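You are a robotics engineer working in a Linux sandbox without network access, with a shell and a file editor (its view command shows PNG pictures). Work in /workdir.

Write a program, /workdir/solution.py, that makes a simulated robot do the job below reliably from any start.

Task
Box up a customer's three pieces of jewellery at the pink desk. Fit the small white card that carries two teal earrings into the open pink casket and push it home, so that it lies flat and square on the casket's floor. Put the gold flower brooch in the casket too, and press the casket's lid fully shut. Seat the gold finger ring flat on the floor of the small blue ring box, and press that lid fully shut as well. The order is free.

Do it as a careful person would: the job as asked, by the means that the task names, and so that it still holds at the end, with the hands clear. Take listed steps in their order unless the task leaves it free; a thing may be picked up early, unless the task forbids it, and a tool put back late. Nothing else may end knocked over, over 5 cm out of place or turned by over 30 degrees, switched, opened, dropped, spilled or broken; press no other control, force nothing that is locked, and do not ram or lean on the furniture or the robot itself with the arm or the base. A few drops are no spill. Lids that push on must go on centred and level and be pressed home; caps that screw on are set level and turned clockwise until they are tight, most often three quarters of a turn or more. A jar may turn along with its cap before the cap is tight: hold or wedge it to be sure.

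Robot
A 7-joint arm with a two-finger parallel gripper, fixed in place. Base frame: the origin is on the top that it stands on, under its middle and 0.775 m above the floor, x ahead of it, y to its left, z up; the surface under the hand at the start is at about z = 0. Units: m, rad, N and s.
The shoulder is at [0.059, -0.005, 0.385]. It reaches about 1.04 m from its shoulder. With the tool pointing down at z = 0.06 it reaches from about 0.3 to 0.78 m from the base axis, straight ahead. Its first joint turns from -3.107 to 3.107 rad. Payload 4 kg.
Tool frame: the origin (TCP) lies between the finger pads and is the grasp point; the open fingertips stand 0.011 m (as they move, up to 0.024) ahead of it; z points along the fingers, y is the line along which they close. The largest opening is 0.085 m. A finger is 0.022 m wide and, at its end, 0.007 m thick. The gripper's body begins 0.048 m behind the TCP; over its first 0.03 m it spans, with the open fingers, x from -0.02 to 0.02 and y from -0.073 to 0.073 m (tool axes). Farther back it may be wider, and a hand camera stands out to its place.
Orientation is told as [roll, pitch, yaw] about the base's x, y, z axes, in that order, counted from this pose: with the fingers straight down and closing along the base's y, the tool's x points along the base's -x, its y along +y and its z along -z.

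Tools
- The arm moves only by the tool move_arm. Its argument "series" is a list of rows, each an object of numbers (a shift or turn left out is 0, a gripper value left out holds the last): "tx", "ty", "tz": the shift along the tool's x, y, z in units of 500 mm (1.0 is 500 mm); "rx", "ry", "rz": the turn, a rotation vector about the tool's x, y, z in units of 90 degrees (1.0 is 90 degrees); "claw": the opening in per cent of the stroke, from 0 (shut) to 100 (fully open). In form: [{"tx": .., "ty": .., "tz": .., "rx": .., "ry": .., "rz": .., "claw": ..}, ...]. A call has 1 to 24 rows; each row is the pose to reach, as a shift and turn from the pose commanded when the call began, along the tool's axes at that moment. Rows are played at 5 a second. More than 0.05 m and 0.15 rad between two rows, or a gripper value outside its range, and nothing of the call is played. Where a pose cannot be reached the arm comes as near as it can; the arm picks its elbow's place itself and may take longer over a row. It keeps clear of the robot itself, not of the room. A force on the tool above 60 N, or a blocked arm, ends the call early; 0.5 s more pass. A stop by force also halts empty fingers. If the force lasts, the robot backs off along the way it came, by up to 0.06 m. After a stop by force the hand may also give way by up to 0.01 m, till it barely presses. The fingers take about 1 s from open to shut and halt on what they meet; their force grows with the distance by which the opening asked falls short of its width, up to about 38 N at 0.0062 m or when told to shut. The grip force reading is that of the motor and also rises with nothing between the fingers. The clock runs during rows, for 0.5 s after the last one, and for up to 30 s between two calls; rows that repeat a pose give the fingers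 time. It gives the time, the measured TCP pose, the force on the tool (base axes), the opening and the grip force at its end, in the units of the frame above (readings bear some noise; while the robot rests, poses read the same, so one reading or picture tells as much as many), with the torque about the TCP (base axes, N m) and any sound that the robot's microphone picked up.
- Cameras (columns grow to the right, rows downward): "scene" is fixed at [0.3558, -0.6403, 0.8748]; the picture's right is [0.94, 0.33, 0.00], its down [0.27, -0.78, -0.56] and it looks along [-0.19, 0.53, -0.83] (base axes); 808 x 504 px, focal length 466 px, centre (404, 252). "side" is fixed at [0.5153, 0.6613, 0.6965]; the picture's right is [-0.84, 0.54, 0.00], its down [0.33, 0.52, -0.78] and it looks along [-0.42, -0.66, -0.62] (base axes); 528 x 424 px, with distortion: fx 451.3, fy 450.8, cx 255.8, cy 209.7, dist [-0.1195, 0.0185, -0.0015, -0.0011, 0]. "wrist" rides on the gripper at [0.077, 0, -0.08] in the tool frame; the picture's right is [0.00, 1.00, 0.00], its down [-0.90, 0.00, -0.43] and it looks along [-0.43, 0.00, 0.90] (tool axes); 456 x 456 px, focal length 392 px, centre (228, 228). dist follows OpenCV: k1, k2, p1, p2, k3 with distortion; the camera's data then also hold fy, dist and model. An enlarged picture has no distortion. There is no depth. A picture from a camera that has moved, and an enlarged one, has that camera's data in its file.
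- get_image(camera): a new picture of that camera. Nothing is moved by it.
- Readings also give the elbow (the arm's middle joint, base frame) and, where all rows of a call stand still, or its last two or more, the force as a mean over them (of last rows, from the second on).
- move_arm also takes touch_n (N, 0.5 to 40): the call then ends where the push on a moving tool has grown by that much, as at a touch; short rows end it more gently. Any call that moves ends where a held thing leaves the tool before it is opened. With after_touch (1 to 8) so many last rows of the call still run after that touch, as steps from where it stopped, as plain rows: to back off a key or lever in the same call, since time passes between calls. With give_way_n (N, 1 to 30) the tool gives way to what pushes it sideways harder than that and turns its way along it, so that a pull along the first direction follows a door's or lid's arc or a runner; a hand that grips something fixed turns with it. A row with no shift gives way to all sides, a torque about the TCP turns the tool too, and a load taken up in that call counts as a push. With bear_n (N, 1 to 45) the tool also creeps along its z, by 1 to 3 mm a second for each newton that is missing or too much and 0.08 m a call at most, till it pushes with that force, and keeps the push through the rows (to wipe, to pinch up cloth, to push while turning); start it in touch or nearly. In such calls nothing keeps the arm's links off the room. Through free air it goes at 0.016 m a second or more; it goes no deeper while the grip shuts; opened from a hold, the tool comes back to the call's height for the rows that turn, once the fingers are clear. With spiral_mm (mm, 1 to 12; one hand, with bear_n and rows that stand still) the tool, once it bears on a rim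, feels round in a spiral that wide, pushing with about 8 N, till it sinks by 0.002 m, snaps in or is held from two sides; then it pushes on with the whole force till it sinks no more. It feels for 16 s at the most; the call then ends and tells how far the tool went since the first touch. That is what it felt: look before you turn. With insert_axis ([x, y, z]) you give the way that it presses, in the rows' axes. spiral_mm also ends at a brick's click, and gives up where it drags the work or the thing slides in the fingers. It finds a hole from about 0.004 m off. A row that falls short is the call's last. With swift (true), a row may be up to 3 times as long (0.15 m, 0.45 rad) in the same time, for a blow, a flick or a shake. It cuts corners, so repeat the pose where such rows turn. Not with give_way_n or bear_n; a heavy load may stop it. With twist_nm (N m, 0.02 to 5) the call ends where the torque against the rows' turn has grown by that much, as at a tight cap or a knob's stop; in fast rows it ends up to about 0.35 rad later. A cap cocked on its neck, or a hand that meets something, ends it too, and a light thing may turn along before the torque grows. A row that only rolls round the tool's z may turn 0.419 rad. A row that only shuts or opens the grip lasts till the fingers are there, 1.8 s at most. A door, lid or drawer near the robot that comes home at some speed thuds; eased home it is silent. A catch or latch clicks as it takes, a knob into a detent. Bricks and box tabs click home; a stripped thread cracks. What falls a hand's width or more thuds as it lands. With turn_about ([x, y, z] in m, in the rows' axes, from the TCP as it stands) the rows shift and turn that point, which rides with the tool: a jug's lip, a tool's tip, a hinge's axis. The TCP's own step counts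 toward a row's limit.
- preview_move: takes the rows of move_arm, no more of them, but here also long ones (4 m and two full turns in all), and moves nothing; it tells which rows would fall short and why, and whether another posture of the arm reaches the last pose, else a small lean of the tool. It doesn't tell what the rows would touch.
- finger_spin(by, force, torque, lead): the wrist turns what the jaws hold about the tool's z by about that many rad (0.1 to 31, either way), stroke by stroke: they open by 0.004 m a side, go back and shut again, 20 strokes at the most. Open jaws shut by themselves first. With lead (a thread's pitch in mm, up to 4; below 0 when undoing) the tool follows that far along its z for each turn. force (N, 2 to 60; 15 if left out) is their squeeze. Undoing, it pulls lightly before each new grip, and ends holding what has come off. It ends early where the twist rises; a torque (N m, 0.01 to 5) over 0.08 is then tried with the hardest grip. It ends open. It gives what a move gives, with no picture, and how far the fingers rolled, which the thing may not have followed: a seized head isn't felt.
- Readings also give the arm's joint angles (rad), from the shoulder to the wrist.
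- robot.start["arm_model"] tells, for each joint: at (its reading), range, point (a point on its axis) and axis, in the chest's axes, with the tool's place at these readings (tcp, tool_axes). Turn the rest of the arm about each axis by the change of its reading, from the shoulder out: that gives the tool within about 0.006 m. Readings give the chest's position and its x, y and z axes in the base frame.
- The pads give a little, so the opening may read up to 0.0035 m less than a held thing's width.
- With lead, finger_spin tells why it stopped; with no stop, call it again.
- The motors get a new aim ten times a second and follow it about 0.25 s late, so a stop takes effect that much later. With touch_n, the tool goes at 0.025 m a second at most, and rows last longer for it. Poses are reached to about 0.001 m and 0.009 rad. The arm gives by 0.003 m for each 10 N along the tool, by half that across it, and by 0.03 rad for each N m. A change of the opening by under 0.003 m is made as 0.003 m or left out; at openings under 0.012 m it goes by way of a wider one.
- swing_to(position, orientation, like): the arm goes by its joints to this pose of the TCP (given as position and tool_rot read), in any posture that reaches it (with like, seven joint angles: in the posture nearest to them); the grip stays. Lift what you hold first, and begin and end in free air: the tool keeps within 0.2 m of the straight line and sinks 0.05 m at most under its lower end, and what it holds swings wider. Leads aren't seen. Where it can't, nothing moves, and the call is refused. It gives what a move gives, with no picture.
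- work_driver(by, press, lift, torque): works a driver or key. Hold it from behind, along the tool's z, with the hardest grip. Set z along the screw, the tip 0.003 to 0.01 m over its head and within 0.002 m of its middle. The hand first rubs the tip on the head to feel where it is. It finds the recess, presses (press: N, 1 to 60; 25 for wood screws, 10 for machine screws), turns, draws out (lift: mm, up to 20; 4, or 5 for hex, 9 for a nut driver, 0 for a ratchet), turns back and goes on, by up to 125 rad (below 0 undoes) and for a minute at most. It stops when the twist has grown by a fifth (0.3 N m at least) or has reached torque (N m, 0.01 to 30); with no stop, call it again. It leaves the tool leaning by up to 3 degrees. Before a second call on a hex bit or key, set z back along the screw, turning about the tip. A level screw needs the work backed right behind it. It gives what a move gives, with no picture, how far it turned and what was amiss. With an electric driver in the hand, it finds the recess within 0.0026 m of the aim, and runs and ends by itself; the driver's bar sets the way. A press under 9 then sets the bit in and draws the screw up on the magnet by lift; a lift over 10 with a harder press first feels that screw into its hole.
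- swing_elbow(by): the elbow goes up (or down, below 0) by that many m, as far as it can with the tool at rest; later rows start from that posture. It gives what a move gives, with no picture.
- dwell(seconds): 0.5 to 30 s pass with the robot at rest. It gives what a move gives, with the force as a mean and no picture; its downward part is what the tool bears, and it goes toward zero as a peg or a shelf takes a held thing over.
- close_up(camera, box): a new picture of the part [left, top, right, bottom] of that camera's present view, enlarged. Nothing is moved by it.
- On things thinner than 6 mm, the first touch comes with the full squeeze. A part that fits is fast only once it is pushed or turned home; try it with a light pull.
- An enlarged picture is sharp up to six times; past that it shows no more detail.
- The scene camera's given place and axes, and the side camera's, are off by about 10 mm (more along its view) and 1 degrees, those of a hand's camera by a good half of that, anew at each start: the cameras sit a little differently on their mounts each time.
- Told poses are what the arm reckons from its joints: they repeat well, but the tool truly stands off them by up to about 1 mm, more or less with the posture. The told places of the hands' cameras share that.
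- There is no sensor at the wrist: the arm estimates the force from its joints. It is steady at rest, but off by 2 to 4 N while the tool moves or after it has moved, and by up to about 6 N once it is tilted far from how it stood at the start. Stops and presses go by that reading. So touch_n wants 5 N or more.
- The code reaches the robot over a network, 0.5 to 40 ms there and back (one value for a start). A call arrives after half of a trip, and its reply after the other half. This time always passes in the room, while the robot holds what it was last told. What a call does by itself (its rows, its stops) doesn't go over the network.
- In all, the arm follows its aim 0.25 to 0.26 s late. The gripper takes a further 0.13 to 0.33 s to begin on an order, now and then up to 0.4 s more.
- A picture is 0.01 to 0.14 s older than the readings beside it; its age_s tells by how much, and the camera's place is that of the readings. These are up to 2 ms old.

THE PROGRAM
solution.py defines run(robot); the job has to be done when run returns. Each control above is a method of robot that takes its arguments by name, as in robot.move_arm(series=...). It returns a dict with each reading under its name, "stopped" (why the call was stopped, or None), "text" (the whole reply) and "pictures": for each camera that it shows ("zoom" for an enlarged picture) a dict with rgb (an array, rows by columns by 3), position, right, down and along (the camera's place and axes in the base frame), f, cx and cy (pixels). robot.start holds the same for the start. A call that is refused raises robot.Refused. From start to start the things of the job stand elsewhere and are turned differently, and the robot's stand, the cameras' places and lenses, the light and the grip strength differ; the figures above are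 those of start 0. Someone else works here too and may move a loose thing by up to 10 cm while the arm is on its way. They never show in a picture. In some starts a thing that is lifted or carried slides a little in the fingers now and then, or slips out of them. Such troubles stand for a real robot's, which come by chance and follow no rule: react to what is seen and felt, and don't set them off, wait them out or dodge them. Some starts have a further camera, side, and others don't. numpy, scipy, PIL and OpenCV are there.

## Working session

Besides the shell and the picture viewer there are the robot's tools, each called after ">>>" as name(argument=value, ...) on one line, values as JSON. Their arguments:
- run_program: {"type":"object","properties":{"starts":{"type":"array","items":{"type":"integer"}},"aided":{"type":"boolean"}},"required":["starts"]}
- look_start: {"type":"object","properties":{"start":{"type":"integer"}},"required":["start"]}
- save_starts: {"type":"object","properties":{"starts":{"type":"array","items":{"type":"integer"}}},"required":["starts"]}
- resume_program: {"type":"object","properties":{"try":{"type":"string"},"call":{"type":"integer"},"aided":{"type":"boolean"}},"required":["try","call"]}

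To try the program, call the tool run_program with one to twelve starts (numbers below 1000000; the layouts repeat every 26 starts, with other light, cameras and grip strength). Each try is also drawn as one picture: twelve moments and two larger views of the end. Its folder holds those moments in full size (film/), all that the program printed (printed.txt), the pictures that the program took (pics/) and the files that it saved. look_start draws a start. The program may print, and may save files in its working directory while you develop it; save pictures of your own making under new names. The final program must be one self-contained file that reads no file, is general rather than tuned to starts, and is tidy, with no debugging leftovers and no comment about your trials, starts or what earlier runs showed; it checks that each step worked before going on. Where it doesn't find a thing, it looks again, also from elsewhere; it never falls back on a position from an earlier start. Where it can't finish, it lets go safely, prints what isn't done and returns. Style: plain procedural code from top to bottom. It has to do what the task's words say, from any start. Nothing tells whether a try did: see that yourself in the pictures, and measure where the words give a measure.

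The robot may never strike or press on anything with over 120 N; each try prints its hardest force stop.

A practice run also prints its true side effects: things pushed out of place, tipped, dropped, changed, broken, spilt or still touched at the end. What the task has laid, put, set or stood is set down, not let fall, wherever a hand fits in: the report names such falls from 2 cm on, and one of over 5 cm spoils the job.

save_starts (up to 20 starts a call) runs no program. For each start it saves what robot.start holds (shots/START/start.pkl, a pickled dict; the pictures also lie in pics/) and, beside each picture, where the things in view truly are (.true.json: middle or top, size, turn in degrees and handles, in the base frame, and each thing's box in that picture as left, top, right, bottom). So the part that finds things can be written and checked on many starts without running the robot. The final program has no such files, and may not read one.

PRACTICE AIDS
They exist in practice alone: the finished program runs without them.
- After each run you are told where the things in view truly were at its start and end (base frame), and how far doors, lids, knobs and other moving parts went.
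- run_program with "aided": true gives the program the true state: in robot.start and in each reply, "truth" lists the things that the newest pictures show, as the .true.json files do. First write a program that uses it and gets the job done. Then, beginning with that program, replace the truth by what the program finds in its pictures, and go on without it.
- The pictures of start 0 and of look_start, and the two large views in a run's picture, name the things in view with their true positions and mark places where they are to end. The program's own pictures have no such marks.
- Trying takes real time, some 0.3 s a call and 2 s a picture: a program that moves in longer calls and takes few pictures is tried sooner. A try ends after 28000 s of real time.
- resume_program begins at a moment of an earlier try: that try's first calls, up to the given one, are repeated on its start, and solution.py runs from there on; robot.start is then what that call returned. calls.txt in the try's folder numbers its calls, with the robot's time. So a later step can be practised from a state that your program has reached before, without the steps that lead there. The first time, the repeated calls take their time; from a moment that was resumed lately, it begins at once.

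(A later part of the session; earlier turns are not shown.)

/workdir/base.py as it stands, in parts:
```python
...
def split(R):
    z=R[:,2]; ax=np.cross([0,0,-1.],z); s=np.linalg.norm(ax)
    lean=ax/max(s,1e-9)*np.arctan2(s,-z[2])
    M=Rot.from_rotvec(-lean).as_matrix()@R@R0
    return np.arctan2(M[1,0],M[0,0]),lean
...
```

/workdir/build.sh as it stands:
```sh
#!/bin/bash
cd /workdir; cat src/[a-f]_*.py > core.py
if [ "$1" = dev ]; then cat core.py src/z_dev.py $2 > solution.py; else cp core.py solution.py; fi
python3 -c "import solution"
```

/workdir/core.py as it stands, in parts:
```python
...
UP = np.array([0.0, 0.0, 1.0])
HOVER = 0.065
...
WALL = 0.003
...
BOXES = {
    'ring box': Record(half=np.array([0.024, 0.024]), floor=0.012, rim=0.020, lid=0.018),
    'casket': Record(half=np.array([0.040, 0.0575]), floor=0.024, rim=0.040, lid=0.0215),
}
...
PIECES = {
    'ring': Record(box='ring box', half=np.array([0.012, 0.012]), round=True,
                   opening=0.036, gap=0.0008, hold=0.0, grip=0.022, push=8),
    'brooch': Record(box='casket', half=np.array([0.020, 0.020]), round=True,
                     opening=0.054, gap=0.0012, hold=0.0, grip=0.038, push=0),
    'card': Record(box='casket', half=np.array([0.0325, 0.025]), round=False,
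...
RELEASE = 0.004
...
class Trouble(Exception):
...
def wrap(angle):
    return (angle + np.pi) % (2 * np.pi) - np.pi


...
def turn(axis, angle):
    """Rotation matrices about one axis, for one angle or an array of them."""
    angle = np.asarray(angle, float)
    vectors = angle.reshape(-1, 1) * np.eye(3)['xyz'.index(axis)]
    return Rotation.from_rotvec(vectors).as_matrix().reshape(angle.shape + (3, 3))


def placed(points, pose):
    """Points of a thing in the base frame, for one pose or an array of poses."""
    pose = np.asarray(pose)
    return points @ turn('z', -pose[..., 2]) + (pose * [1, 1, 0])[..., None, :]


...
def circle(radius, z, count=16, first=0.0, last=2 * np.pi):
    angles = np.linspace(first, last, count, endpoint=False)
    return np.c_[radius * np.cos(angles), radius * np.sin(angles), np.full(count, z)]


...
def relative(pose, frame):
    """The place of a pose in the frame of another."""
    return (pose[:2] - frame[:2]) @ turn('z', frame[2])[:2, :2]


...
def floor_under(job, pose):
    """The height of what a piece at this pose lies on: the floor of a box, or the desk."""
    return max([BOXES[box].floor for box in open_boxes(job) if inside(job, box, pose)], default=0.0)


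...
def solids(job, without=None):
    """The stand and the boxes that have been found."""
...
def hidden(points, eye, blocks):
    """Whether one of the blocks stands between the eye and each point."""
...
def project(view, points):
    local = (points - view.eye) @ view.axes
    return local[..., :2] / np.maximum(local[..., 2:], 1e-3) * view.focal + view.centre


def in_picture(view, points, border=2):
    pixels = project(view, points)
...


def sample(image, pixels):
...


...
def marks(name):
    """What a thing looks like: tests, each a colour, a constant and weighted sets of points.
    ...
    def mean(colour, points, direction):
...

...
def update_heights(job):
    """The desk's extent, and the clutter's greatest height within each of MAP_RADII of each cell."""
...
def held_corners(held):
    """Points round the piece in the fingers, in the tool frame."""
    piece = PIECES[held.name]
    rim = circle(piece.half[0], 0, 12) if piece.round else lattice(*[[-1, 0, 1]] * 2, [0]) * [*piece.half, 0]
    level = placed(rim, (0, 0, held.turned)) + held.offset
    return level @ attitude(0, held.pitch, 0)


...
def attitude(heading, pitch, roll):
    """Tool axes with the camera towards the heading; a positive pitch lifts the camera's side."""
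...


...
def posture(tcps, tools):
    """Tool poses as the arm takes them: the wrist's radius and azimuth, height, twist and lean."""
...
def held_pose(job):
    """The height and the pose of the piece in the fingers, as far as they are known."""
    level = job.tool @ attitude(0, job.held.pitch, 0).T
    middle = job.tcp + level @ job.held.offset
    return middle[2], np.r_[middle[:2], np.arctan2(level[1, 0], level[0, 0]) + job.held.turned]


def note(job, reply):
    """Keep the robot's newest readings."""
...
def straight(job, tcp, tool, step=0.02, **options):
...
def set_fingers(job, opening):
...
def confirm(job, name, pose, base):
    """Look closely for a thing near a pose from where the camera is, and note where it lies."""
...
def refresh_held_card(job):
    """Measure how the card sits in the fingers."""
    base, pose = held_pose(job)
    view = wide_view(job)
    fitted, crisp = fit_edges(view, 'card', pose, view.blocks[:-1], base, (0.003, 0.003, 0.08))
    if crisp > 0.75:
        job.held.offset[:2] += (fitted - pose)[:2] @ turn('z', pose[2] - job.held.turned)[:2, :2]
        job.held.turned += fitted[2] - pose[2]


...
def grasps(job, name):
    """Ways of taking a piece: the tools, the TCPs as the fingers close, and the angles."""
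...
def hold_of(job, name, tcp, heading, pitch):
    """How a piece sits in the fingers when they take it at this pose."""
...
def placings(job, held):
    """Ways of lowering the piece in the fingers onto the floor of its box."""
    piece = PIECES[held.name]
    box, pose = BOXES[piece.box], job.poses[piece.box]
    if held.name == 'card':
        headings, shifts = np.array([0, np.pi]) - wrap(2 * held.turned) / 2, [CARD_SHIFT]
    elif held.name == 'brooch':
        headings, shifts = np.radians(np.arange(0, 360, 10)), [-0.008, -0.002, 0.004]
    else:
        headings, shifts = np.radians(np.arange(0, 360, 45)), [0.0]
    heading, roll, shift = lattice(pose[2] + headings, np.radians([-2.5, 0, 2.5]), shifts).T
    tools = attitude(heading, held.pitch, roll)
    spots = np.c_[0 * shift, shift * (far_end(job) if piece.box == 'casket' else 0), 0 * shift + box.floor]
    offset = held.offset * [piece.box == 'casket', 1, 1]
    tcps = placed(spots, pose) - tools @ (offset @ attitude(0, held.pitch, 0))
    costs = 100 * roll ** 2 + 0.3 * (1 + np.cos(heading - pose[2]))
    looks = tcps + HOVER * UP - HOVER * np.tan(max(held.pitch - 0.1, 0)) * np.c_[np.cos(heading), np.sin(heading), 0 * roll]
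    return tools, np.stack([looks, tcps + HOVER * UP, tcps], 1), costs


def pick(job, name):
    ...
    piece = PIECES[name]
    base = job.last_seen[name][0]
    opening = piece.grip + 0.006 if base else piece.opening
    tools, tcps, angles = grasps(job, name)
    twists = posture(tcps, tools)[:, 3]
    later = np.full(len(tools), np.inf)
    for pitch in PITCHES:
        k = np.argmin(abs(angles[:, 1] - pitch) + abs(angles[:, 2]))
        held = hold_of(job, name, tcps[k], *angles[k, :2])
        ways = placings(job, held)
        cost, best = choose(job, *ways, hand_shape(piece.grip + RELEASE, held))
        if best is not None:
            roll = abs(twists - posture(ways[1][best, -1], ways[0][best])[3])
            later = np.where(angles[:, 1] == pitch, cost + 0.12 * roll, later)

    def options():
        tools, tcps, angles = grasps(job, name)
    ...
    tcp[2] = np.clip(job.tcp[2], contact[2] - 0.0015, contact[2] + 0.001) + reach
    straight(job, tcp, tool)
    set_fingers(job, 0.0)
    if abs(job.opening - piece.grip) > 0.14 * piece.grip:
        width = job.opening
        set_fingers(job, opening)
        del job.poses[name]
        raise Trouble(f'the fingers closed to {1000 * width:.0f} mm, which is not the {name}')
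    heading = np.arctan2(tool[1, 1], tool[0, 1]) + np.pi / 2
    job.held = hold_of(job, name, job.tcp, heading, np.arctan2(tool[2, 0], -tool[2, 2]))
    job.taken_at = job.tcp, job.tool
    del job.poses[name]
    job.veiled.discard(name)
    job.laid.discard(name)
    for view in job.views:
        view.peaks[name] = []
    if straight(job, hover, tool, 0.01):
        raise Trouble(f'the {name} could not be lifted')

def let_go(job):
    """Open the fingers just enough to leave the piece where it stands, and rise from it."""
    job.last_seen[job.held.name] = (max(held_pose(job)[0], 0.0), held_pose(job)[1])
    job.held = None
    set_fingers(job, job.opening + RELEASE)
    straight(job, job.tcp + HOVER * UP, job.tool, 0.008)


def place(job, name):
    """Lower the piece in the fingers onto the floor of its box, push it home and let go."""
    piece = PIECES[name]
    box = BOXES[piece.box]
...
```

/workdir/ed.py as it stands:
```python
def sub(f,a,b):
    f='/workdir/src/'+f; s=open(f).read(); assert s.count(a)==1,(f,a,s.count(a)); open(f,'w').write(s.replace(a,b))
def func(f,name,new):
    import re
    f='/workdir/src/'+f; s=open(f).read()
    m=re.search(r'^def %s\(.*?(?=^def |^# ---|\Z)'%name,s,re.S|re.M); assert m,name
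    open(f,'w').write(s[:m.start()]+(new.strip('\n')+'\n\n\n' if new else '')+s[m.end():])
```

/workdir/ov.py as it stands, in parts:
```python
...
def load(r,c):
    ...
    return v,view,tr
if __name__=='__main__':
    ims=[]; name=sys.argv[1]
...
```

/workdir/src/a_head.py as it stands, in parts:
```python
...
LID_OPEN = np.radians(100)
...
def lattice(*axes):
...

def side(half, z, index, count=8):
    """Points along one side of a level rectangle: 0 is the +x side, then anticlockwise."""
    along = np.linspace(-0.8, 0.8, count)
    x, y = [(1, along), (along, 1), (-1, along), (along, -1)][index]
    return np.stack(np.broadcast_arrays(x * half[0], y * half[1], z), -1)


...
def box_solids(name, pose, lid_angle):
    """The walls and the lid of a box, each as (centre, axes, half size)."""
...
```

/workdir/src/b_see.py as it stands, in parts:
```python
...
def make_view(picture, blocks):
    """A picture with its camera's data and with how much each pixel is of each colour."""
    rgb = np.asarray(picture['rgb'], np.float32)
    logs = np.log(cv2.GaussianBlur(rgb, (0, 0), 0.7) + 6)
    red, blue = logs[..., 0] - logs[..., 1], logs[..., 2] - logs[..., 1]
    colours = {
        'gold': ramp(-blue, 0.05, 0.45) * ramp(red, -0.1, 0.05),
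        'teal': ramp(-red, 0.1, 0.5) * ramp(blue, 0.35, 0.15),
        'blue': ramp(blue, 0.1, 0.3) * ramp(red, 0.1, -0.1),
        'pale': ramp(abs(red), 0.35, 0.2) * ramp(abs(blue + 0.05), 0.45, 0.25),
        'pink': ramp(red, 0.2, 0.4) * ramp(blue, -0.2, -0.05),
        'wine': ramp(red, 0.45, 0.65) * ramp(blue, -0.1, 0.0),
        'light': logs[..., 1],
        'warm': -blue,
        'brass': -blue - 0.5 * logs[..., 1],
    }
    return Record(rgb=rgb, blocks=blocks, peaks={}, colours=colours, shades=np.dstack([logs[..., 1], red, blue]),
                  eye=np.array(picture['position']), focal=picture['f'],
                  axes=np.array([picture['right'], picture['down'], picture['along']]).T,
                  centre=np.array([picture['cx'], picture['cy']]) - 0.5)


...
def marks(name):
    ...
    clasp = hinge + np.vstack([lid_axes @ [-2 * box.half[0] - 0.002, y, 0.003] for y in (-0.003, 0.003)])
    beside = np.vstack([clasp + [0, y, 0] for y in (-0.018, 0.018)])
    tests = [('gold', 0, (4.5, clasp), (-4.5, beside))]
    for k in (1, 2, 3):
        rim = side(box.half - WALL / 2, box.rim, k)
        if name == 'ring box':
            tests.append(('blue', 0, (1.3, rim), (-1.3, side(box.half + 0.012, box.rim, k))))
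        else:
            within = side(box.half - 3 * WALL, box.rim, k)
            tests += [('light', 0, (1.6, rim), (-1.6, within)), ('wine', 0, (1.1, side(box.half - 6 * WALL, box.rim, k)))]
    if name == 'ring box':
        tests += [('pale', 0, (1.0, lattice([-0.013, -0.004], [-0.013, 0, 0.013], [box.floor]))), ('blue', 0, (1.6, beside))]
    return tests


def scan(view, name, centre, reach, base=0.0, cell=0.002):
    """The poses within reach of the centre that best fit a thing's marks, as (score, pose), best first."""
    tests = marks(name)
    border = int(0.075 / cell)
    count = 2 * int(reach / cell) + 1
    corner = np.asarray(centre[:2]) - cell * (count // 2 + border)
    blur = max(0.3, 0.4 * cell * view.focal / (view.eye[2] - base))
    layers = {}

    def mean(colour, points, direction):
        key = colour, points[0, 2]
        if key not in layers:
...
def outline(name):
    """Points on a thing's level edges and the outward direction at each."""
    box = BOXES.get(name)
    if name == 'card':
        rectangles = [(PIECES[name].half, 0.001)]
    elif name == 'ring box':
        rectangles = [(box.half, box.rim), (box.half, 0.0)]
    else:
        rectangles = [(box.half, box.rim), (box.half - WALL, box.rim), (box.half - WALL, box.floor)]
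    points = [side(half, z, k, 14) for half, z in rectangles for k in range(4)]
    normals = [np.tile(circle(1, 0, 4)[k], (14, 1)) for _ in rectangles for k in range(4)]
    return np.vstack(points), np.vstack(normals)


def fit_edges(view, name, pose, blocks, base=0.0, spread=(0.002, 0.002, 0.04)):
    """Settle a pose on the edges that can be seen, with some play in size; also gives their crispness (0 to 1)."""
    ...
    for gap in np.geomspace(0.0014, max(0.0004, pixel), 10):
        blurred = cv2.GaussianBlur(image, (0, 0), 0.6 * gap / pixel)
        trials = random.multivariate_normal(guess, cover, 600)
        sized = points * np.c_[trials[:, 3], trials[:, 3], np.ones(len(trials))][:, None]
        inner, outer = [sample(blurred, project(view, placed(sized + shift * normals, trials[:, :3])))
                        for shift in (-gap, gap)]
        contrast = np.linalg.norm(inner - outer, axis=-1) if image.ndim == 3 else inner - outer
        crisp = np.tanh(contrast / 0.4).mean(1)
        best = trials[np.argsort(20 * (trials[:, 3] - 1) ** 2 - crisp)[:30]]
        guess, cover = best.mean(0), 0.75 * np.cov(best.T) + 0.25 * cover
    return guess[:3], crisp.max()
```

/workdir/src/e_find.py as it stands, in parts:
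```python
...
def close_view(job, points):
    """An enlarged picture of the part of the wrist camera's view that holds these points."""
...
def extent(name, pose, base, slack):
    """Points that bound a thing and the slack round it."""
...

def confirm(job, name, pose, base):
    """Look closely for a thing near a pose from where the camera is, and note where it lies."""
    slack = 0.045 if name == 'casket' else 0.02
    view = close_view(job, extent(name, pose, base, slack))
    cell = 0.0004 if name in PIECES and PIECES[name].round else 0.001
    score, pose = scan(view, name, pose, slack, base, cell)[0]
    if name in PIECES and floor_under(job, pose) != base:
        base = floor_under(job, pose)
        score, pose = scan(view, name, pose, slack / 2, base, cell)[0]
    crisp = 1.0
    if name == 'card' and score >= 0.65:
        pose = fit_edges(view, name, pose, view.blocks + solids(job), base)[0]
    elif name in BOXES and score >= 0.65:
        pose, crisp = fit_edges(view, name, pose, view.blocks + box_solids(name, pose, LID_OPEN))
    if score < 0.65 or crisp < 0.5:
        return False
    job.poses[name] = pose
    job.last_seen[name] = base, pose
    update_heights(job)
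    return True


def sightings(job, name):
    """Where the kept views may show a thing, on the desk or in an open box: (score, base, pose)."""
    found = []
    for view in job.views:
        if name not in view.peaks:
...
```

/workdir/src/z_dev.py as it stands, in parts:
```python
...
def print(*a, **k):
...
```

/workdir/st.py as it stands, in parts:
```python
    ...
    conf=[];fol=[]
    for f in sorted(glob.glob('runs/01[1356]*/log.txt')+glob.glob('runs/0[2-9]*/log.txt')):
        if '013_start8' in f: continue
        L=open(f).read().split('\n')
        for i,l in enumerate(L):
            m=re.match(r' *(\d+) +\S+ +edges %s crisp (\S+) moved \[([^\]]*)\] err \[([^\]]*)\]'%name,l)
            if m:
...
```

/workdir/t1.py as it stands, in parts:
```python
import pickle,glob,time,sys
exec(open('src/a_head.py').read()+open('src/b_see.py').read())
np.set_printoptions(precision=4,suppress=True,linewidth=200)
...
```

View /workdir/v/a.png

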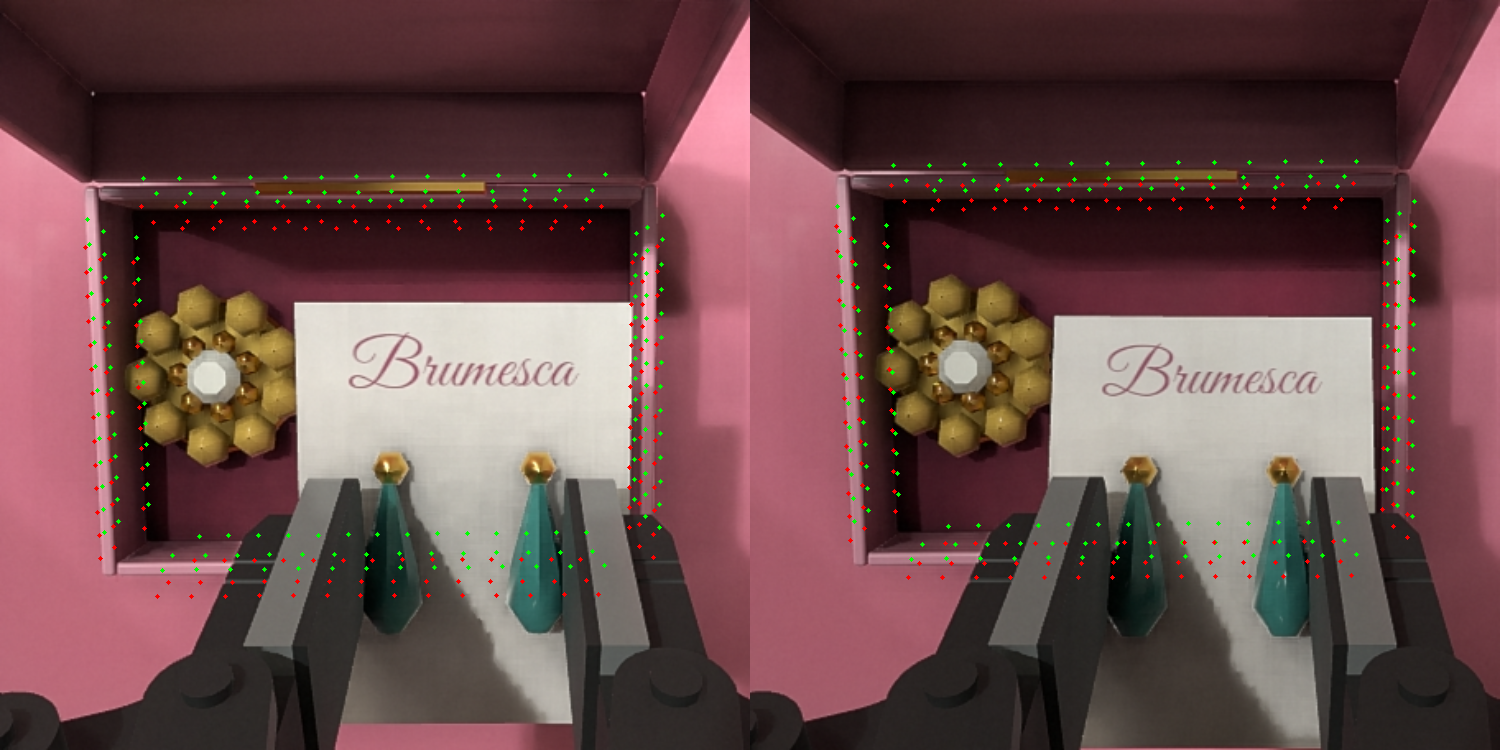

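```bash
cd /workdir && cat > fe.py <<'E'
# offline test of follow_box fits: python3 fe.py name
import re,glob,sys,pickle,numpy as np,core
from ov import load
from core import *
def cases(name,kind='follow'):
    out=[]
    for f in sorted(glob.glob('runs/01[1356]*/log.txt')+glob.glob('runs/0[2-9]*/log.txt')):
        if '013_start8' in f or '016_start20' in f and 0: continue
        L=open(f).read().split('\n')
        for i,l in enumerate(L):
            m=re.match(r' *(\d+) +\S+ +edges %s crisp (\S+) moved \[([^\]]*)\] err \[([^\]]*)\]'%name,l)
            if m and float(m[2])>0 and ('scan '+name in L[i-1])==(kind=='confirm'): out.append((f.split('/')[1],int(m[1])))
    return out
def fit2(view, name, pose, blocks, base=0.0, spread=(0.002, 0.002, 0.04), pull=0.0, ext=0.8, hinge=True, size=20, n=14):
    box=BOXES[name]
    def side2(half,z,index):
        along=np.linspace(-ext,ext,n); x,y=[(1,along),(along,1),(-1,along),(along,-1)][index]
        return np.stack(np.broadcast_arrays(x*half[0],y*half[1],z),-1)
    rect=[(box.half, box.rim), (box.half, 0.0)] if name=='ring box' else [(box.half, box.rim), (box.half - WALL, box.rim), (box.half - WALL, box.floor)]
    points=np.vstack([side2(h,z,k) for h,z in rect for k in range(4)]); normals=np.vstack([np.tile(circle(1,0,4)[k],(n,1)) for _ in rect for k in range(4)])
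    seen = np.ones(len(points), bool)
    image = {'ring box': view.colours['blue'], 'card': view.colours['pale'], 'casket': view.shades}[name]
    if name == 'ring box':
        facing = ((view.eye - placed(points, pose)) * placed(normals, pose * [0, 0, 1])).sum(1) > 0
        seen = (facing == (points[:, 2] == 0)) & (normals[:, 0] < 0.5)
    elif hinge==0: seen=normals[:,0]<0.5
    elif hinge==2: seen=(normals[:,0]<0.5)|(points[:,2]==box.floor)
    for shift in (-0.0005, 0.0005):
        where = placed(points + [0, 0, 0.0008] + shift * normals, pose)
        seen &= in_picture(view, where, 12) & ~hidden(where, view.eye, blocks)
    if seen.sum() < 14: return pose, 0.0
    points, normals = points[seen], normals[seen]
    pixel = (view.eye[2] - base) / view.focal
    random = np.random.default_rng(0)
    guess, cover = np.r_[pose, 1.0], np.diag(np.square([*spread, 0.015]))
    for gap in np.geomspace(0.0014, max(0.0004, pixel), 10):
        blurred = cv2.GaussianBlur(image, (0, 0), 0.6 * gap / pixel)
        trials = random.multivariate_normal(guess, cover, 600)
        sized = points * np.c_[trials[:, 3], trials[:, 3], np.ones(len(trials))][:, None]
        inner, outer = [sample(blurred, project(view, placed(sized + shift * normals, trials[:, :3]))) for shift in (-gap, gap)]
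        contrast = np.linalg.norm(inner - outer, axis=-1) if image.ndim == 3 else inner - outer
        crisp = np.tanh(contrast / 0.4).mean(1)
        away=np.linalg.norm(trials[:,:2]-pose[:2],axis=1)
        best = trials[np.argsort(size * (trials[:, 3] - 1) ** 2 + pull*away - crisp)[:30]]
        guess, cover = best.mean(0), 0.75 * np.cov(best.T) + 0.25 * cover
    return guess[:3], crisp.max()
V=eval(sys.argv[2]) if len(sys.argv)>2 else [{}]
def one(a):
    name=sys.argv[1]; v,view,tr=load(*a)
    if name not in tr: return None
    job=Record(poses=v['poses'],lids=v['lids']); pose=v['poses'][name]; out=[]
    if np.linalg.norm(pose[:2]-tr[name][:2])>0.006: return None
    out.append(np.r_[relative(pose,tr[name])*1000,np.degrees(wrap(pose[2]-tr[name][2])),0])
    for k in V:
        f,c=fit2(view,name,pose,view.blocks+solids(job),**k); out.append(np.r_[relative(f,tr[name])*1000,np.degrees(wrap(f[2]-tr[name][2])),c])
    return a,np.array(out)
if __name__=='__main__':
    from multiprocessing import Pool
    R=[r for r in Pool(4).map(one,cases(sys.argv[1])) if r]; E=np.array([r[1] for r in R]); print(len(R))
    for i,k in enumerate(['prior']+V):
        e=E[:,i]; w=np.argsort(-abs(e[:,0]))[:4]
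        print(k,'rms',np.sqrt((e[:,:3]**2).mean(0)).round(2),'mean',e[:,:2].mean(0).round(2),'max',abs(e[:,:3]).max(0).round(1),'crisp min %.2f'%e[:,3].min(),[(R[j][0][0].replace('start','')+':%d'%R[j][0][1],float(e[j,0].round(1))) for j in w])
E
time python3 fe.py casket "[{},dict(ext=.93),dict(ext=.93,hinge=0),dict(ext=.93,hinge=2),dict(ext=.93,pull=10),dict(ext=.93,hinge=0,pull=10),dict(ext=.93,hinge=2,pull=10),dict(ext=.93,hinge=2,pull=20)]"; python3 fe.py "ring box" "[{},dict(ext=.9),dict(pull=10),dict(pull=25),dict(pull=25,size=60),dict(pull=50)]"
```

```text
170
prior rms [1.05 1.1  0.23] mean [-0.07 -0.43] max [4.2 3.4 0.6] crisp min 0.00 [('016_18:173', -4.2), ('016_18:160', -3.1), ('016_24:124', -2.2), ('015_12:154', 2.0)]
{} rms [1.33 1.04 0.24] mean [-0.22 -0.34] max [5.9 4.4 0.8] crisp min 0.58 [('016_18:134', -5.9), ('016_24:178', -5.5), ('011_2:155', -5.0), ('016_18:160', -4.2)]
{'ext': 0.93} rms [1.18 0.86 0.22] mean [-0.16 -0.2 ] max [5.3 2.3 0.7] crisp min 0.57 [('016_24:178', -5.3), ('016_18:134', -3.6), ('013_6:183', -3.5), ('016_18:160', -3.2)]
{'ext': 0.93, 'hinge': 0} rms [1.54 1.   0.25] mean [-0.42 -0.2 ] max [7.7 3.9 1.2] crisp min 0.65 [('016_18:180', -7.7), ('013_4:211', -6.7), ('016_9:174', -5.6), ('015_11:162', -5.1)]
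{'ext': 0.93, 'hinge': 2} rms [1.55 0.99 0.25] mean [-0.44 -0.24] max [7.7 3.9 1.2] crisp min 0.60 [('016_18:180', -7.7), ('013_4:211', -6.7), ('016_9:174', -5.6), ('015_11:162', -5.1)]
{'ext': 0.93, 'pull': 10} rms [1.01 0.84 0.22] mean [-0.06 -0.23] max [3.9 2.3 0.7] crisp min 0.57 [('016_18:160', -3.9), ('016_18:134', -3.5), ('015_12:147', 2.0), ('016_9:169', -1.9)]
{'ext': 0.93, 'hinge': 0, 'pull': 10} rms [0.94 0.91 0.25] mean [-0.06 -0.22] max [2.4 4.1 1.6] crisp min 0.67 [('016_18:160', -2.4), ('016_9:174', -2.2), ('016_9:169', -2.0), ('013_7:184', -2.0)]
{'ext': 0.93, 'hinge': 2, 'pull': 10} rms [0.94 0.92 0.25] mean [-0.09 -0.25] max [2.4 4.1 1.6] crisp min 0.62 [('016_18:160', -2.4), ('016_9:169', -2.4), ('016_9:174', -2.2), ('013_7:184', -2.0)]
{'ext': 0.93, 'hinge': 2, 'pull': 20} rms [0.93 0.86 0.24] mean [-0.06 -0.24] max [2.5 2.3 0.9] crisp min 0.58 [('016_18:160', -2.5), ('016_9:169', -2.4), ('016_24:171', -2.4), ('016_9:174', -2.2)]
72
prior rms [1.58 0.98 0.22] mean [ 0.19 -0.18] max [5.6 2.8 0.9] crisp min 0.00 [('011_2:77', -5.6), ('015_0:104', 3.7), ('016_23:63', 3.6), ('016_18:71', 2.8)]
{} rms [1.95 0.86 0.21] mean [-0.07 -0.1 ] max [6.5 2.2 0.5] crisp min 0.65 [('015_15:92', -6.5), ('011_2:65', -5.6), ('016_20:66', 4.0), ('016_23:50', 3.6)]
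{'ext': 0.9} rms [1.73 0.87 0.22] mean [-0.39 -0.11] max [5.7 2.2 0.6] crisp min 0.00 [('011_2:65', -5.7), ('015_15:92', -5.7), ('013_4:85', -5.1), ('015_8:104', -4.4)]
{'pull': 10} rms [1.11 0.85 0.24] mean [ 0.13 -0.11] max [2.4 2.2 0.7] crisp min 0.65 [('013_0:331', 2.4), ('016_21:66', -2.3), ('016_24:98', 2.3), ('015_13:74', 2.2)]
{'pull': 25} rms [1.12 0.84 0.33] mean [ 0.12 -0.13] max [2.4 2.2 1.1] crisp min 0.65 [('013_0:331', 2.4), ('016_24:98', 2.3), ('016_21:66', -2.3), ('013_7:56', 2.2)]
{'pull': 25, 'size': 60} rms [1.11 0.84 0.34] mean [ 0.17 -0.12] max [2.4 2.2 1.2] crisp min 0.64 [('013_0:331', 2.4), ('016_24:98', 2.4), ('016_21:66', -2.2), ('013_7:56', 2.2)]
{'pull': 50} rms [1.13 0.84 0.46] mean [ 0.12 -0.16] max [2.4 2.2 1.4] crisp min 0.64 [('013_0:331', 2.4), ('016_24:98', 2.4), ('016_21:66', -2.3), ('013_7:56', 2.2)]
real	1m3.050s
user	1m49.130s
sys	0m15.588s
```

```bash
cd /workdir
python3 - <<'E'
from ed import *
sub('a_head.py','''def side(half, z, index, count=8):
    """Points along one side of a level rectangle: 0 is the +x side, then anticlockwise."""
    along = np.linspace(-0.8, 0.8, count)''','''def side(half, z, index, count=8, share=0.8):
    """Points along one side of a level rectangle: 0 is the +x side, then anticlockwise."""
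    along = np.linspace(-share, share, count)''')
sub('b_see.py',"points = [side(half, z, k, 14) for half","points = [side(half, z, k, 14, 1 - 0.004 / max(half)) for half")
sub('b_see.py','''        seen = (facing == (points[:, 2] == 0)) & (normals[:, 0] < 0.5)
''','''        seen = facing == (points[:, 2] == 0)
    if name in BOXES:
        seen &= (normals[:, 0] < 0.5) | (points[:, 2] == BOXES[name].floor)
''')
sub('b_see.py','''        best = trials[np.argsort(20 * (trials[:, 3] - 1) ** 2 - crisp)[:30]]
''','''        doubt = 20 * (trials[:, 3] - 1) ** 2 + 15 * np.linalg.norm(trials[:, :2] - pose[:2], axis=1)
        best = trials[np.argsort(doubt - crisp)[:30]]
''')
sub('b_see.py','''    if name == 'ring box':
        tests += [('pale', 0, (1.0, lattice([-0.013, -0.004], [-0.013, 0, 0.013], [box.floor]))), ('blue', 0, (1.6, beside))]
    return tests
''','''    if name == 'ring box':
        lining = lattice([-0.013, -0.004], [-0.013, 0, 0.013], [box.floor])
        return tests + [('pale', 0, (1.0, lining)), ('blue', 0, (1.6, beside))]
    front = hinge + lattice([-2 * box.half[0]], np.linspace(-0.045, 0.045, 10), [0.012]) @ lid_axes[1].T
    return tests + [('wine', 1.4, (-1.8, front)), ('gold', 1.4, (-3.5, front))]
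''')
E
./build.sh dev
cat > ck.py <<'E'
# confirm() of a box on all logged confirm pictures
import sys; sys.argv=sys.argv[:2]
from fe import *
name=sys.argv[1]
def one(a):
    v,view,tr=load(*a)
    if name not in tr: return None
    s,p=scan(view,name,tr[name],0.045 if name=='casket' else .02,0,0.001)[0]
    f,c=fit_edges(view,name,p,view.blocks+box_solids(name,p,LID_OPEN))
    return round(float(s),2),round(float(c),2),round(float(np.linalg.norm((f-tr[name])[:2])*1000),1),round(float(np.degrees(wrap(f[2]-tr[name][2])))),a[0].replace('start','')+':%d'%a[1]
from multiprocessing import Pool
R=[r for r in Pool(4).map(one,cases(name,'confirm')) if r]
print(len(R),'wrong',[r for r in R if r[2]>6 or abs(r[3])>3]); G=[r for r in R if not(r[2]>6 or abs(r[3])>3)]
print('low score',sorted(G)[:6]); print('low crisp',sorted(G,key=lambda r:r[1])[:6]); print('err',sorted(G,key=lambda r:-r[2])[:6],np.median([r[2] for r in G]))
E
time python3 ck.py casket; python3 ck.py 'ring box'; python3 ev.py 016 015 | cut -c1-220
```

```text
50 wrong []
low score [(1.1, 0.79, 1.0, -1, '013_0:133'), (1.2, 0.97, 2.5, 0, '016_24:93'), (1.22, 0.98, 1.1, 0, '011_1:33'), (1.22, 0.98, 2.1, 0, '013_6:57'), (1.23, 0.97, 2.4, 0, '016_24:39'), (1.23, 0.98, 0.8, 0, '013_6:27')]
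low crisp [(1.1, 0.79, 1.0, -1, '013_0:133'), (1.28, 0.97, 1.6, 0, '011_25:26'), (1.25, 0.97, 1.9, 0, '013_4:61'), (1.27, 0.97, 3.0, 0, '015_12:65'), (1.28, 0.97, 1.3, 0, '015_16:31'), (1.28, 0.97, 2.3, 0, '015_9:48')]
err [(1.24, 0.98, 3.7, 0, '016_9:94'), (1.27, 0.97, 3.0, 0, '015_12:65'), (1.27, 0.98, 2.9, 0, '011_2:37'), (1.25, 0.98, 2.8, -1, '013_0:299'), (1.24, 0.98, 2.7, -1, '013_0:159'), (1.3, 0.98, 2.5, 0, '013_7:28')] 1.5multiprocessing.pool.RemoteTraceback: 
"""
Traceback (most recent call last):
  File "/workdir/ck.py", line 8, in one
    s,p=scan(view,name,tr[name],0.045 if name=='casket' else .02,0,0.001)[0]
        ~~~~^^^^^^^^^^^^^^^^^^^^^^^^^^^^^^^^^^^^^^^^^^^^^^^^^^^^^^^^^^^^^
  File "/workdir/core.py", line 320, in scan
    value = constant + sum(weight * mean(colour, points, direction) for weight, points in terms)
                       ~~~^^^^^^^^^^^^^^^^^^^^^^^^^^^^^^^^^^^^^^^^^^^^^^^^^^^^^^^^^^^^^^^^^^^^^^
  File "/workdir/core.py", line 320, in <genexpr>
    value = constant + sum(weight * mean(colour, points, direction) for weight, points in terms)
                                    ~~~~^^^^^^^^^^^^^^^^^^^^^^^^^^^
  File "/workdir/core.py", line 313, in mean
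    return sum(layers[key][i:i + count, j:j + count] for i, j in shifts) / len(shifts)
           ~~~^^^^^^^^^^^^^^^^^^^^^^^^^^^^^^^^^^^^^^^^^^^^^^^^^^^^^^^^^^
ValueError: operands could not be broadcast together with shapes (90,91) (91,91) 
"""

The above exception was the direct cause of the following exception:

Traceback (most recent call last):
  File "/workdir/ck.py", line 12, in <module>
    R=[r for r in Pool(4).map(one,cases(name,'confirm')) if r]
                  ~~~~~~~~~~~^^^^^^^^^^^^^^^^^^^^^^^^^^^
ValueError: operands could not be broadcast together with shapes (90,91) (91,91) 

real	0m0.572s
user	0m0.780s
sys	0m0.121s
Traceback (most recent call last):
  File "/workdir/ev.py", line 23, in <module>
    S=sightings(job,n); good=sorted([s for s,b,p in S if np.linalg.norm(p[:2]-T[n][:2])<0.012]+[0,0])[::-1]; bad=max([(s,tuple(p[:2].round(2).tolist())) for s,b,p in S if np.linalg.norm(p[:2]-T[n][:2])>0.03]+[(0,0)])
  File "/workdir/core.py", line 858, in sightings
    peaks = scan(view, name, view.eye - ahead * view.eye[2], 0.7 * view.eye[2])
  File "/workdir/core.py", line 320, in scan
    value = constant + sum(weight * mean(colour, points, direction) for weight, points in terms)
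                       ~~~^^^^^^^^^^^^^^^^^^^^^^^^^^^^^^^^^^^^^^^^^^^^^^^^^^^^^^^^^^^^^^^^^^^^^^
  File "/workdir/core.py", line 320, in <genexpr>
    value = constant + sum(weight * mean(colour, points, direction) for weight, points in terms)
                                    ~~~~^^^^^^^^^^^^^^^^^^^^^^^^^^^
  File "/workdir/core.py", line 313, in mean
    return sum(layers[key][i:i + count, j:j + count] for i, j in shifts) / len(shifts)
           ~~~^^^^^^^^^^^^^^^^^^^^^^^^^^^^^^^^^^^^^^^^^^^^^^^^^^^^^^^^^^
ValueError: operands could not be broadcast together with shapes (278,279) (279,279) 
```

```bash
cd /workdir && python3 - <<'E'
from ed import *
sub('b_see.py',"border = int(0.075 / cell)","border = int(0.085 / cell)")
E
./build.sh dev; time python3 ck.py casket;  python3 ev.py 016 015 | cut -c1-220
```

```text
49 wrong [(1.08, 0.6, 17.0, 90, '016_18:150'), (1.08, 0.33, 27.2, 95, '016_18:154'), (1.06, 0.55, 22.8, 90, '016_20:931'), (1.03, 0.43, 29.9, 90, '016_20:948'), (1.05, 0.52, 19.3, 90, '016_22:158'), (1.05, 0.53, 19.0, 90, '016_22:193'), (1.05, 0.53, 19.1, 90, '016_22:212'), (1.06, 0.53, 19.0, 90, '016_22:258')]
low score [(0.85, 0.78, 3.0, 0, '016_18:157'), (0.89, 0.77, 0.5, 0, '016_20:952'), (0.96, 0.86, 0.5, 0, '016_22:161'), (0.97, 0.86, 0.2, 0, '016_22:215'), (0.97, 0.86, 0.3, 0, '016_22:196'), (0.97, 0.86, 0.3, 0, '016_22:261')]
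low crisp [(0.89, 0.77, 0.5, 0, '016_20:952'), (1.02, 0.77, 0.2, 0, '016_22:218'), (1.45, 0.78, 0.5, 0, '015_13:49'), (0.85, 0.78, 3.0, 0, '016_18:157'), (1.04, 0.78, 0.4, 0, '016_22:165'), (1.02, 0.78, 0.4, 0, '016_22:199')]
err [(1.46, 0.85, 3.9, 0, '016_21:40'), (1.45, 0.8, 3.1, 0, '016_20:38'), (0.85, 0.78, 3.0, 0, '016_18:157'), (1.46, 0.82, 2.9, 0, '015_13:116'), (1.46, 0.84, 2.6, 0, '015_12:37'), (1.46, 0.85, 2.2, 0, '016_17:44')] 1.2
016_start17 n=14 | ring 1.08 0.00 / 0.73(0.54, 0.14) | ooch 1.04 1.01 / 0.14 | card 0.92 0.83 / 0.21 | sket 1.23 0.79 / 0.95(0.3, -0.14) |  box 0.99 0.84 / 0.42(0.43, -0.21)
016_start18 n=11 | ring 1.28 1.14 / 0.76(0.54, 0.15) | ooch 1.05 1.03 / 0.12 | card 0.94 0.85 / 0.20 | sket 1.14 0.58 / 0.86(0.26, -0.06) |  box 0.93 0.90 / 0.31
016_start20 n=12 | ring 1.14 0.99 / 0.63(0.11, 0.29) | ooch 1.01 0.96 / 0.18 | card 0.81 0.00 / 0.16 | sket 1.14 0.81 / 0.87(0.3, -0.14) |  box 0.93 0.74 / 0.30
016_start21 n=11 | ring 1.27 1.25 / 0.58(0.12, 0.27) | ooch 1.03 1.00 / 0.16 | card 0.98 0.96 / 0.18 | sket 1.23 0.69 / 0.92(0.3, -0.14) |  box 1.00 0.83 / 0.35
016_start22 n=13 | ring 1.24 1.21 / 0.77(0.33, -0.25) | ooch 1.01 1.01 / 0.26 | card 0.98 0.92 / 0.17 | sket 1.41 1.14 / 0.69(0.13, -0.3) |  box 1.14 0.92 / 0.54(0.14, -0.46)
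016_start23 n=6 | ring 1.10 1.00 / 0.91(-0.05, 0.41) | ooch 1.02 0.98 / 0.13 | card 0.92 0.92 / 0.39 | sket 1.36 1.34 / 0.72(0.1, 0.31) |  box 0.80 0.80 / 0.47(0.21, 0.43)
016_start24 n=13 | ring 1.01 0.93 / 0.56(0.41, 0.05) | ooch 1.06 1.04 / 0.16 | card 0.90 0.53 / 0.28 | sket 1.35 0.97 / 0.95(0.3, -0.14) |  box 0.82 0.70 / 0.43(0.43, -0.22)
016_start9 n=12 | ring 0.97 0.00 / 0.61(0.12, 0.27) | ooch 0.99 0.97 / 0.09 | card 0.89 0.86 / 0.16 | sket 1.08 0.00 / 0.69(0.29, -0.13) |  box 0.82 0.77 / 0.33
015_start0 n=11 | ring 0.99 0.00 / 0.56(0.11, 0.28) | ooch 1.03 1.02 / 0.12 | card 0.98 0.98 / 0.19 | sket 1.19 0.63 / 0.88(0.3, -0.14) |  box 0.98 0.85 / 0.38
015_start11 n=11 | ring 1.16 1.03 / 0.60(0.11, 0.28) | ooch 1.02 1.00 / 0.19 | card 0.96 0.84 / 0.23 | sket 1.24 0.53 / 0.96(0.29, -0.13) |  box 0.86 0.72 / 0.33
015_start12 n=12 | ring 1.18 1.07 / 0.64(0.11, 0.28) | ooch 1.02 1.01 / 0.20 | card 0.94 0.93 / 0.26 | sket 1.17 0.88 / 0.85(0.3, -0.13) |  box 0.99 0.94 / 0.35
015_start13 n=14 | ring 1.03 1.00 / 0.65(0.18, -0.02) | ooch 1.01 0.98 / 0.13 | card 0.83 0.82 / 0.20 | sket 1.00 0.91 / 0.66(0.3, -0.14) |  box 0.74 0.62 / 0.36
015_start15 n=12 | ring 0.90 0.83 / 0.80(0.33, -0.25) | ooch 1.00 1.00 / 0.26 | card 0.89 0.88 / 0.17 | sket 1.30 1.26 / 1.00(0.17, -0.27) |  box 1.05 0.84 / 0.54(0.15, -0.46)
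015_start16 n=11 | ring 0.90 0.67 / 0.69(0.54, 0.14) | ooch 0.97 0.97 / 0.11 | card 0.90 0.82 / 0.22 | sket 1.00 0.40 / 0.95(0.3, -0.14) |  box 0.93 0.78 / 0.33
015_start8 n=12 | ring 1.21 1.16 / 0.78(0.54, 0.14) | ooch 1.04 0.98 / 0.14 | card 0.87 0.43 / 0.21 | sket 0.81 0.70 / 0.65(0.3, -0.13) |  box 1.05 0.94 / 0.40(0.68, -0.05)
015_start9 n=14 | ring 0.98 0.00 / 0.64(0.54, 0.14) | ooch 0.99 0.97 / 0.24 | card 0.90 0.86 / 0.16 | sket 1.13 0.00 / 0.69(0.29, -0.14) |  box 0.82 0.81 / 0.34
real	0m4.651s
user	0m8.173s
sys	0m0.803s
```

```bash
cd /workdir && cat > tv.py <<'E'
import sys
from ov import *
np.set_printoptions(precision=2,suppress=True,linewidth=200)
def tv(view,name,pose,base=0):
    o=[]
    for col,c,*terms in marks(name):
        im=cv2.GaussianBlur(view.colours[col],(0,0),1)
        o.append(c+sum(w*sample(im,project(view,placed(p+[0,0,base],pose))[None]).mean() for w,p in terms))
    return np.array(o)
if __name__=='__main__':
  name=sys.argv[1]; print([t[0] for t in marks(name)])
  for a in sys.argv[2:]:
    r,cs=a.split(':')
    for c in cs.split(','):
        v,view,tr=load(r,c); s,p=scan(view,name,tr[name],0.045,0,0.001)[0]; t=fit_edges(view,name,tr[name],view.blocks+box_solids(name,tr[name],LID_OPEN))[0]
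        print(r,c,'best %.2f'%s,tv(view,name,p),'\n                    true',tv(view,name,t))
E
python3 tv.py casket 016_start18:150,154,157 016_start20:931,952,38 016_start22:158,161,165
```

```text
['gold', 'light', 'wine', 'light', 'wine', 'light', 'wine', 'wine', 'gold']
016_start18 150 best 1.08 [1.91 1.29 1.1  1.7  0.99 0.85 0.65 0.86 1.4 ] 
                    true [1.78 2.5  0.04 1.77 1.1  1.82 1.1  1.4  1.4 ]
016_start18 154 best 1.08 [2.58 1.19 1.1  0.69 0.99 1.27 0.67 1.17 1.37] 
                    true [1.39 2.72 0.09 1.84 1.1  1.79 1.1  1.4  1.4 ]
016_start18 157 best 0.85 [0.89 2.73 0.22 0.94 1.1  0.94 1.1  1.4  1.4 ] 
                    true [0.79 1.54 0.14 1.14 1.1  1.12 1.1  1.4  1.4 ]
016_start20 931 best 1.06 [2.65 0.72 1.1  1.55 0.98 1.32 0.46 1.17 1.31] 
                    true [0.22 3.05 0.18 1.82 1.1  1.95 1.1  1.4  1.16]
016_start20 952 best 0.89 [2.25 2.6  0.2  1.71 1.09 1.57 1.1  1.4  1.4 ] 
                    true [2.07 2.79 0.17 1.74 1.1  2.06 1.1  1.4  1.4 ]
016_start20 38 best 1.45 [1.66 3.53 1.1  1.63 1.1  1.78 1.1  1.4  1.4 ] 
                    true [1.71 3.45 1.1  1.62 1.1  1.79 1.1  1.4  1.4 ]
016_start22 158 best 1.05 [2.42 1.11 1.1  1.71 0.97 0.92 0.73 0.66 1.4 ] 
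                    true [1.71 2.75 0.2  1.71 1.1  1.8  1.1  1.4  1.4 ]
016_start22 161 best 0.96 [1.55 2.58 0.2  1.58 1.1  1.76 1.1  1.4  1.4 ] 
                    true [1.76 2.59 0.14 1.88 1.1  1.81 1.1  1.4  1.4 ]
016_start22 165 best 1.04 [1.31 2.26 0.41 0.86 1.1  1.17 1.1  1.4  1.4 ] 
                    true [1.95 2.24 0.28 1.37 1.1  1.79 1.1  1.4  1.4 ]
```

```bash
cd /workdir && python3 - <<'E'
from ed import *
sub('b_see.py','''        'brass': -blue - 0.5 * logs[..., 1],
    }
''','''        'brass': -blue - 0.5 * logs[..., 1],
    }
    colours['wine or gold'] = np.maximum(colours['wine'], colours['gold'])
''')
sub('b_see.py','''            within = side(box.half - 3 * WALL, box.rim, k)
            tests += [('light', 0, (1.6, rim), (-1.6, within)), ('wine', 0, (1.1, side(box.half - 6 * WALL, box.rim, k)))]
''','''            within, lining = (side(box.half - steps * WALL, box.rim, k) for steps in (3, 6))
            tests += [('light', 0, (1.6, rim), (-1.6, within)), ('wine or gold', 0, (1.1, lining))]
''')
sub('b_see.py',"[('wine', 1.4, (-1.8, front)), ('gold', 1.4, (-3.5, front))]","[('wine or gold', 1.4, (-2.5, front))]")
func('e_find.py','confirm','''def confirm(job, name, pose, base):
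    """Look closely for a thing near a pose from where the camera is, and note where it lies."""
    slack = 0.045 if name == 'casket' else 0.02
    view = close_view(job, extent(name, pose, base, slack))
    cell = 0.0004 if name in PIECES and PIECES[name].round else 0.001
    score, pose = scan(view, name, pose, slack, base, cell)[0]
    if name in BOXES:
        guesses = [(pose, 0.0)] if score >= 0.65 else []
        guesses += [(job.last_seen[name][1], 0.03)] if name in job.last_seen else []
        score = 0.0
        for guess, favour in guesses:
            fitted, crisp = fit_edges(view, name, guess, view.blocks + box_solids(name, guess, LID_OPEN))
            if crisp + favour - 0.03 > score:
                score, pose = crisp + favour - 0.03, fitted
    elif floor_under(job, pose) != base:
        base = floor_under(job, pose)
        score, pose = scan(view, name, pose, slack / 2, base, cell)[0]
    if score < 0.65:
        return False
    if name == 'card':
        pose = fit_edges(view, name, pose, view.blocks + solids(job), base)[0]
    job.poses[name] = pose
    job.last_seen[name] = base, pose
    update_heights(job)
    return True
''')
E
./build.sh dev; time python3 ck.py casket;  python3 ev.py 016 015 | cut -d'|' -f1,5
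```

```text
49 wrong [(1.03, 0.57, 21.5, 90, '016_20:931')]
low score [(1.31, 0.79, 3.0, 0, '016_18:157'), (1.38, 0.85, 2.2, 0, '016_22:244'), (1.39, 0.82, 0.9, 0, '016_22:232'), (1.4, 0.82, 0.9, 0, '016_22:179'), (1.42, 0.77, 0.3, 0, '016_22:218'), (1.42, 0.78, 0.4, 0, '016_22:165')]
low crisp [(1.44, 0.77, 0.5, 0, '016_20:952'), (1.42, 0.77, 0.3, 0, '016_22:218'), (1.45, 0.78, 0.5, 0, '015_13:49'), (1.42, 0.78, 0.4, 0, '016_22:165'), (1.42, 0.78, 0.4, 0, '016_22:199'), (1.31, 0.79, 3.0, 0, '016_18:157')]
err [(1.47, 0.85, 3.9, 0, '016_21:40'), (1.43, 0.89, 3.1, -1, '016_18:154'), (1.46, 0.8, 3.1, 0, '016_20:38'), (1.31, 0.79, 3.0, 0, '016_18:157'), (1.47, 0.82, 2.9, 0, '015_13:116'), (1.45, 0.89, 2.8, 0, '016_18:150')] 1.05
016_start17 n=14 | sket 1.22 0.75 / 0.93(0.3, -0.14) 
016_start18 n=11 | sket 1.12 0.54 / 0.69(0.26, -0.05) 
016_start20 n=12 | sket 1.11 0.77 / 0.83(0.3, -0.14) 
016_start21 n=11 | sket 1.21 0.65 / 0.89(0.3, -0.14) 
016_start22 n=13 | sket 1.41 1.12 / 0.64(0.13, -0.3) 
016_start23 n=6 | sket 1.35 1.33 / 0.64(0.1, 0.31) 
016_start24 n=13 | sket 1.34 0.00 / 0.97(0.3, -0.14) 
016_start9 n=12 | sket 1.06 0.00 / 0.66(0.29, -0.13) 
015_start0 n=11 | sket 1.17 0.00 / 0.85(0.3, -0.14) 
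015_start11 n=11 | sket 1.22 0.00 / 0.93(0.3, -0.14) 
015_start12 n=12 | sket 1.14 0.84 / 0.81(0.3, -0.13) 
015_start13 n=14 | sket 0.96 0.87 / 0.68(0.19, -0.42) 
015_start15 n=12 | sket 1.30 1.23 / 0.98(0.17, -0.27) 
015_start16 n=11 | sket 0.96 0.00 / 0.92(0.3, -0.14) 
015_start8 n=12 | sket 0.77 0.66 / 0.61(0.3, -0.13) 
015_start9 n=14 | sket 1.10 0.00 / 0.66(0.29, -0.14) 
real	0m4.530s
user	0m7.901s
sys	0m0.785s
```

```bash
cd /workdir && python3 - <<'E'
from ed import *
sub('c_map.py',"return level @ attitude(0, held.pitch, 0)","return level @ held.lean")
sub('d_move.py',"level = job.tool @ attitude(0, job.held.pitch, 0).T","level = job.tool @ job.held.lean.T")
func('f_job.py','hold_of','''def hold_of(job, name, tcp, tool):
    """How a piece sits in the fingers when they take it at this pose."""
    base, pose = job.last_seen[name]
    heading = np.arctan2(tool[1, 0], tool[0, 0])
    offset = (np.r_[pose[:2], base] - tcp) @ turn('z', heading) * [1, 0, 1]
    turned = 0.0 if PIECES[name].round else wrap(pose[2] - heading)
    return Record(name=name, offset=offset, lean=turn('z', -heading) @ tool, turned=turned)
''')
sub('f_job.py',"tools = attitude(heading, held.pitch, roll)\n    spots","tools = turn('z', heading) @ turn('x', roll) @ held.lean\n    spots")
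sub('f_job.py',"(offset @ attitude(0, held.pitch, 0))","(offset @ held.lean)")
sub('f_job.py',"""    looks = tcps + HOVER * UP - HOVER * np.tan(max(held.pitch - 0.1, 0)) * np.c_[np.cos(heading), np.sin(heading), 0 * roll]
    return tools, np.stack([looks, tcps + HOVER * UP, tcps], 1), costs""","""    back = HOVER * np.tan(max(np.arcsin(held.lean[2, 0]) - 0.1, 0)) * turn('z', heading)[:, :, 0]
    return tools, np.stack([tcps + HOVER * UP - back, tcps + HOVER * UP, tcps], 1), costs""")
sub('f_job.py',"held = hold_of(job, name, tcps[k], *angles[k, :2])","held = hold_of(job, name, tcps[k], tools[k])")
sub('f_job.py',"""    heading = np.arctan2(tool[1, 1], tool[0, 1]) + np.pi / 2
    job.held = hold_of(job, name, job.tcp, heading, np.arctan2(tool[2, 0], -tool[2, 2]))""","""    job.held = hold_of(job, name, job.tcp, tool)""")
sub('e_find.py',"if crisp > 0.75:","if crisp > 0.8:")
func('f_job.py','let_go','''def let_go(job):
    """Open the fingers just enough to leave the piece where it stands, and rise from it."""
    name, grip = job.held.name, job.opening
    base, pose = held_pose(job)
    job.last_seen[name] = max(base, 0.0), pose
    job.held = None
    set_fingers(job, min(grip + RELEASE, PIECES[name].grip + 0.005))
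    if job.opening < grip + 0.001:
        set_fingers(job, grip + 0.003)
    straight(job, job.tcp + HOVER * UP, job.tool, 0.008)
''')
E
grep -n "held.pitch\|\.pitch" src/*.py; ./build.sh; cat > t8.py <<'E'

def run(robot):
    job = Record(robot=robot, held=None, last_seen={'card': (0.0, np.array([0.005, -0.189, np.radians(3)]))})
    note(job, robot.start)
    import time, re
    def pv(tcps, tools):
        shifts = (tcps - job.tcp) @ job.tool / 0.5
        turns = Rotation.from_matrix(job.tool.T @ tools).as_rotvec() / (np.pi / 2)
        rows = [dict(zip(('tx', 'ty', 'tz', 'rx', 'ry', 'rz'), row)) for row in np.c_[shifts, turns].tolist()]
        return robot.preview_move(series=rows)
    tools, tcps, angles = grasps(job, 'card')
    for claw in (0, 52):
      robot.move_arm(series=[{'claw': claw}])
      for T, p, a in zip(tools, tcps, np.degrees(angles).round(1)):
        if a[0] > 90 and a[1] in (-35, -25, -15, -10, -5, 0) and a[2] in (-5, 0):
            t0 = time.time()
            r = pv(np.array([p - 0.065 * T[:, 2], p - 0.003 * UP]), np.array([T, T]))
            print(claw, a, 'r %.3f' % posture(p, T)[0], '%.1fs' % (time.time() - t0), r['text'][:200].replace('\n', ' '))
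    print(r.keys())
E
cat core.py t8.py > solution.py
```

```text
(no output)
```

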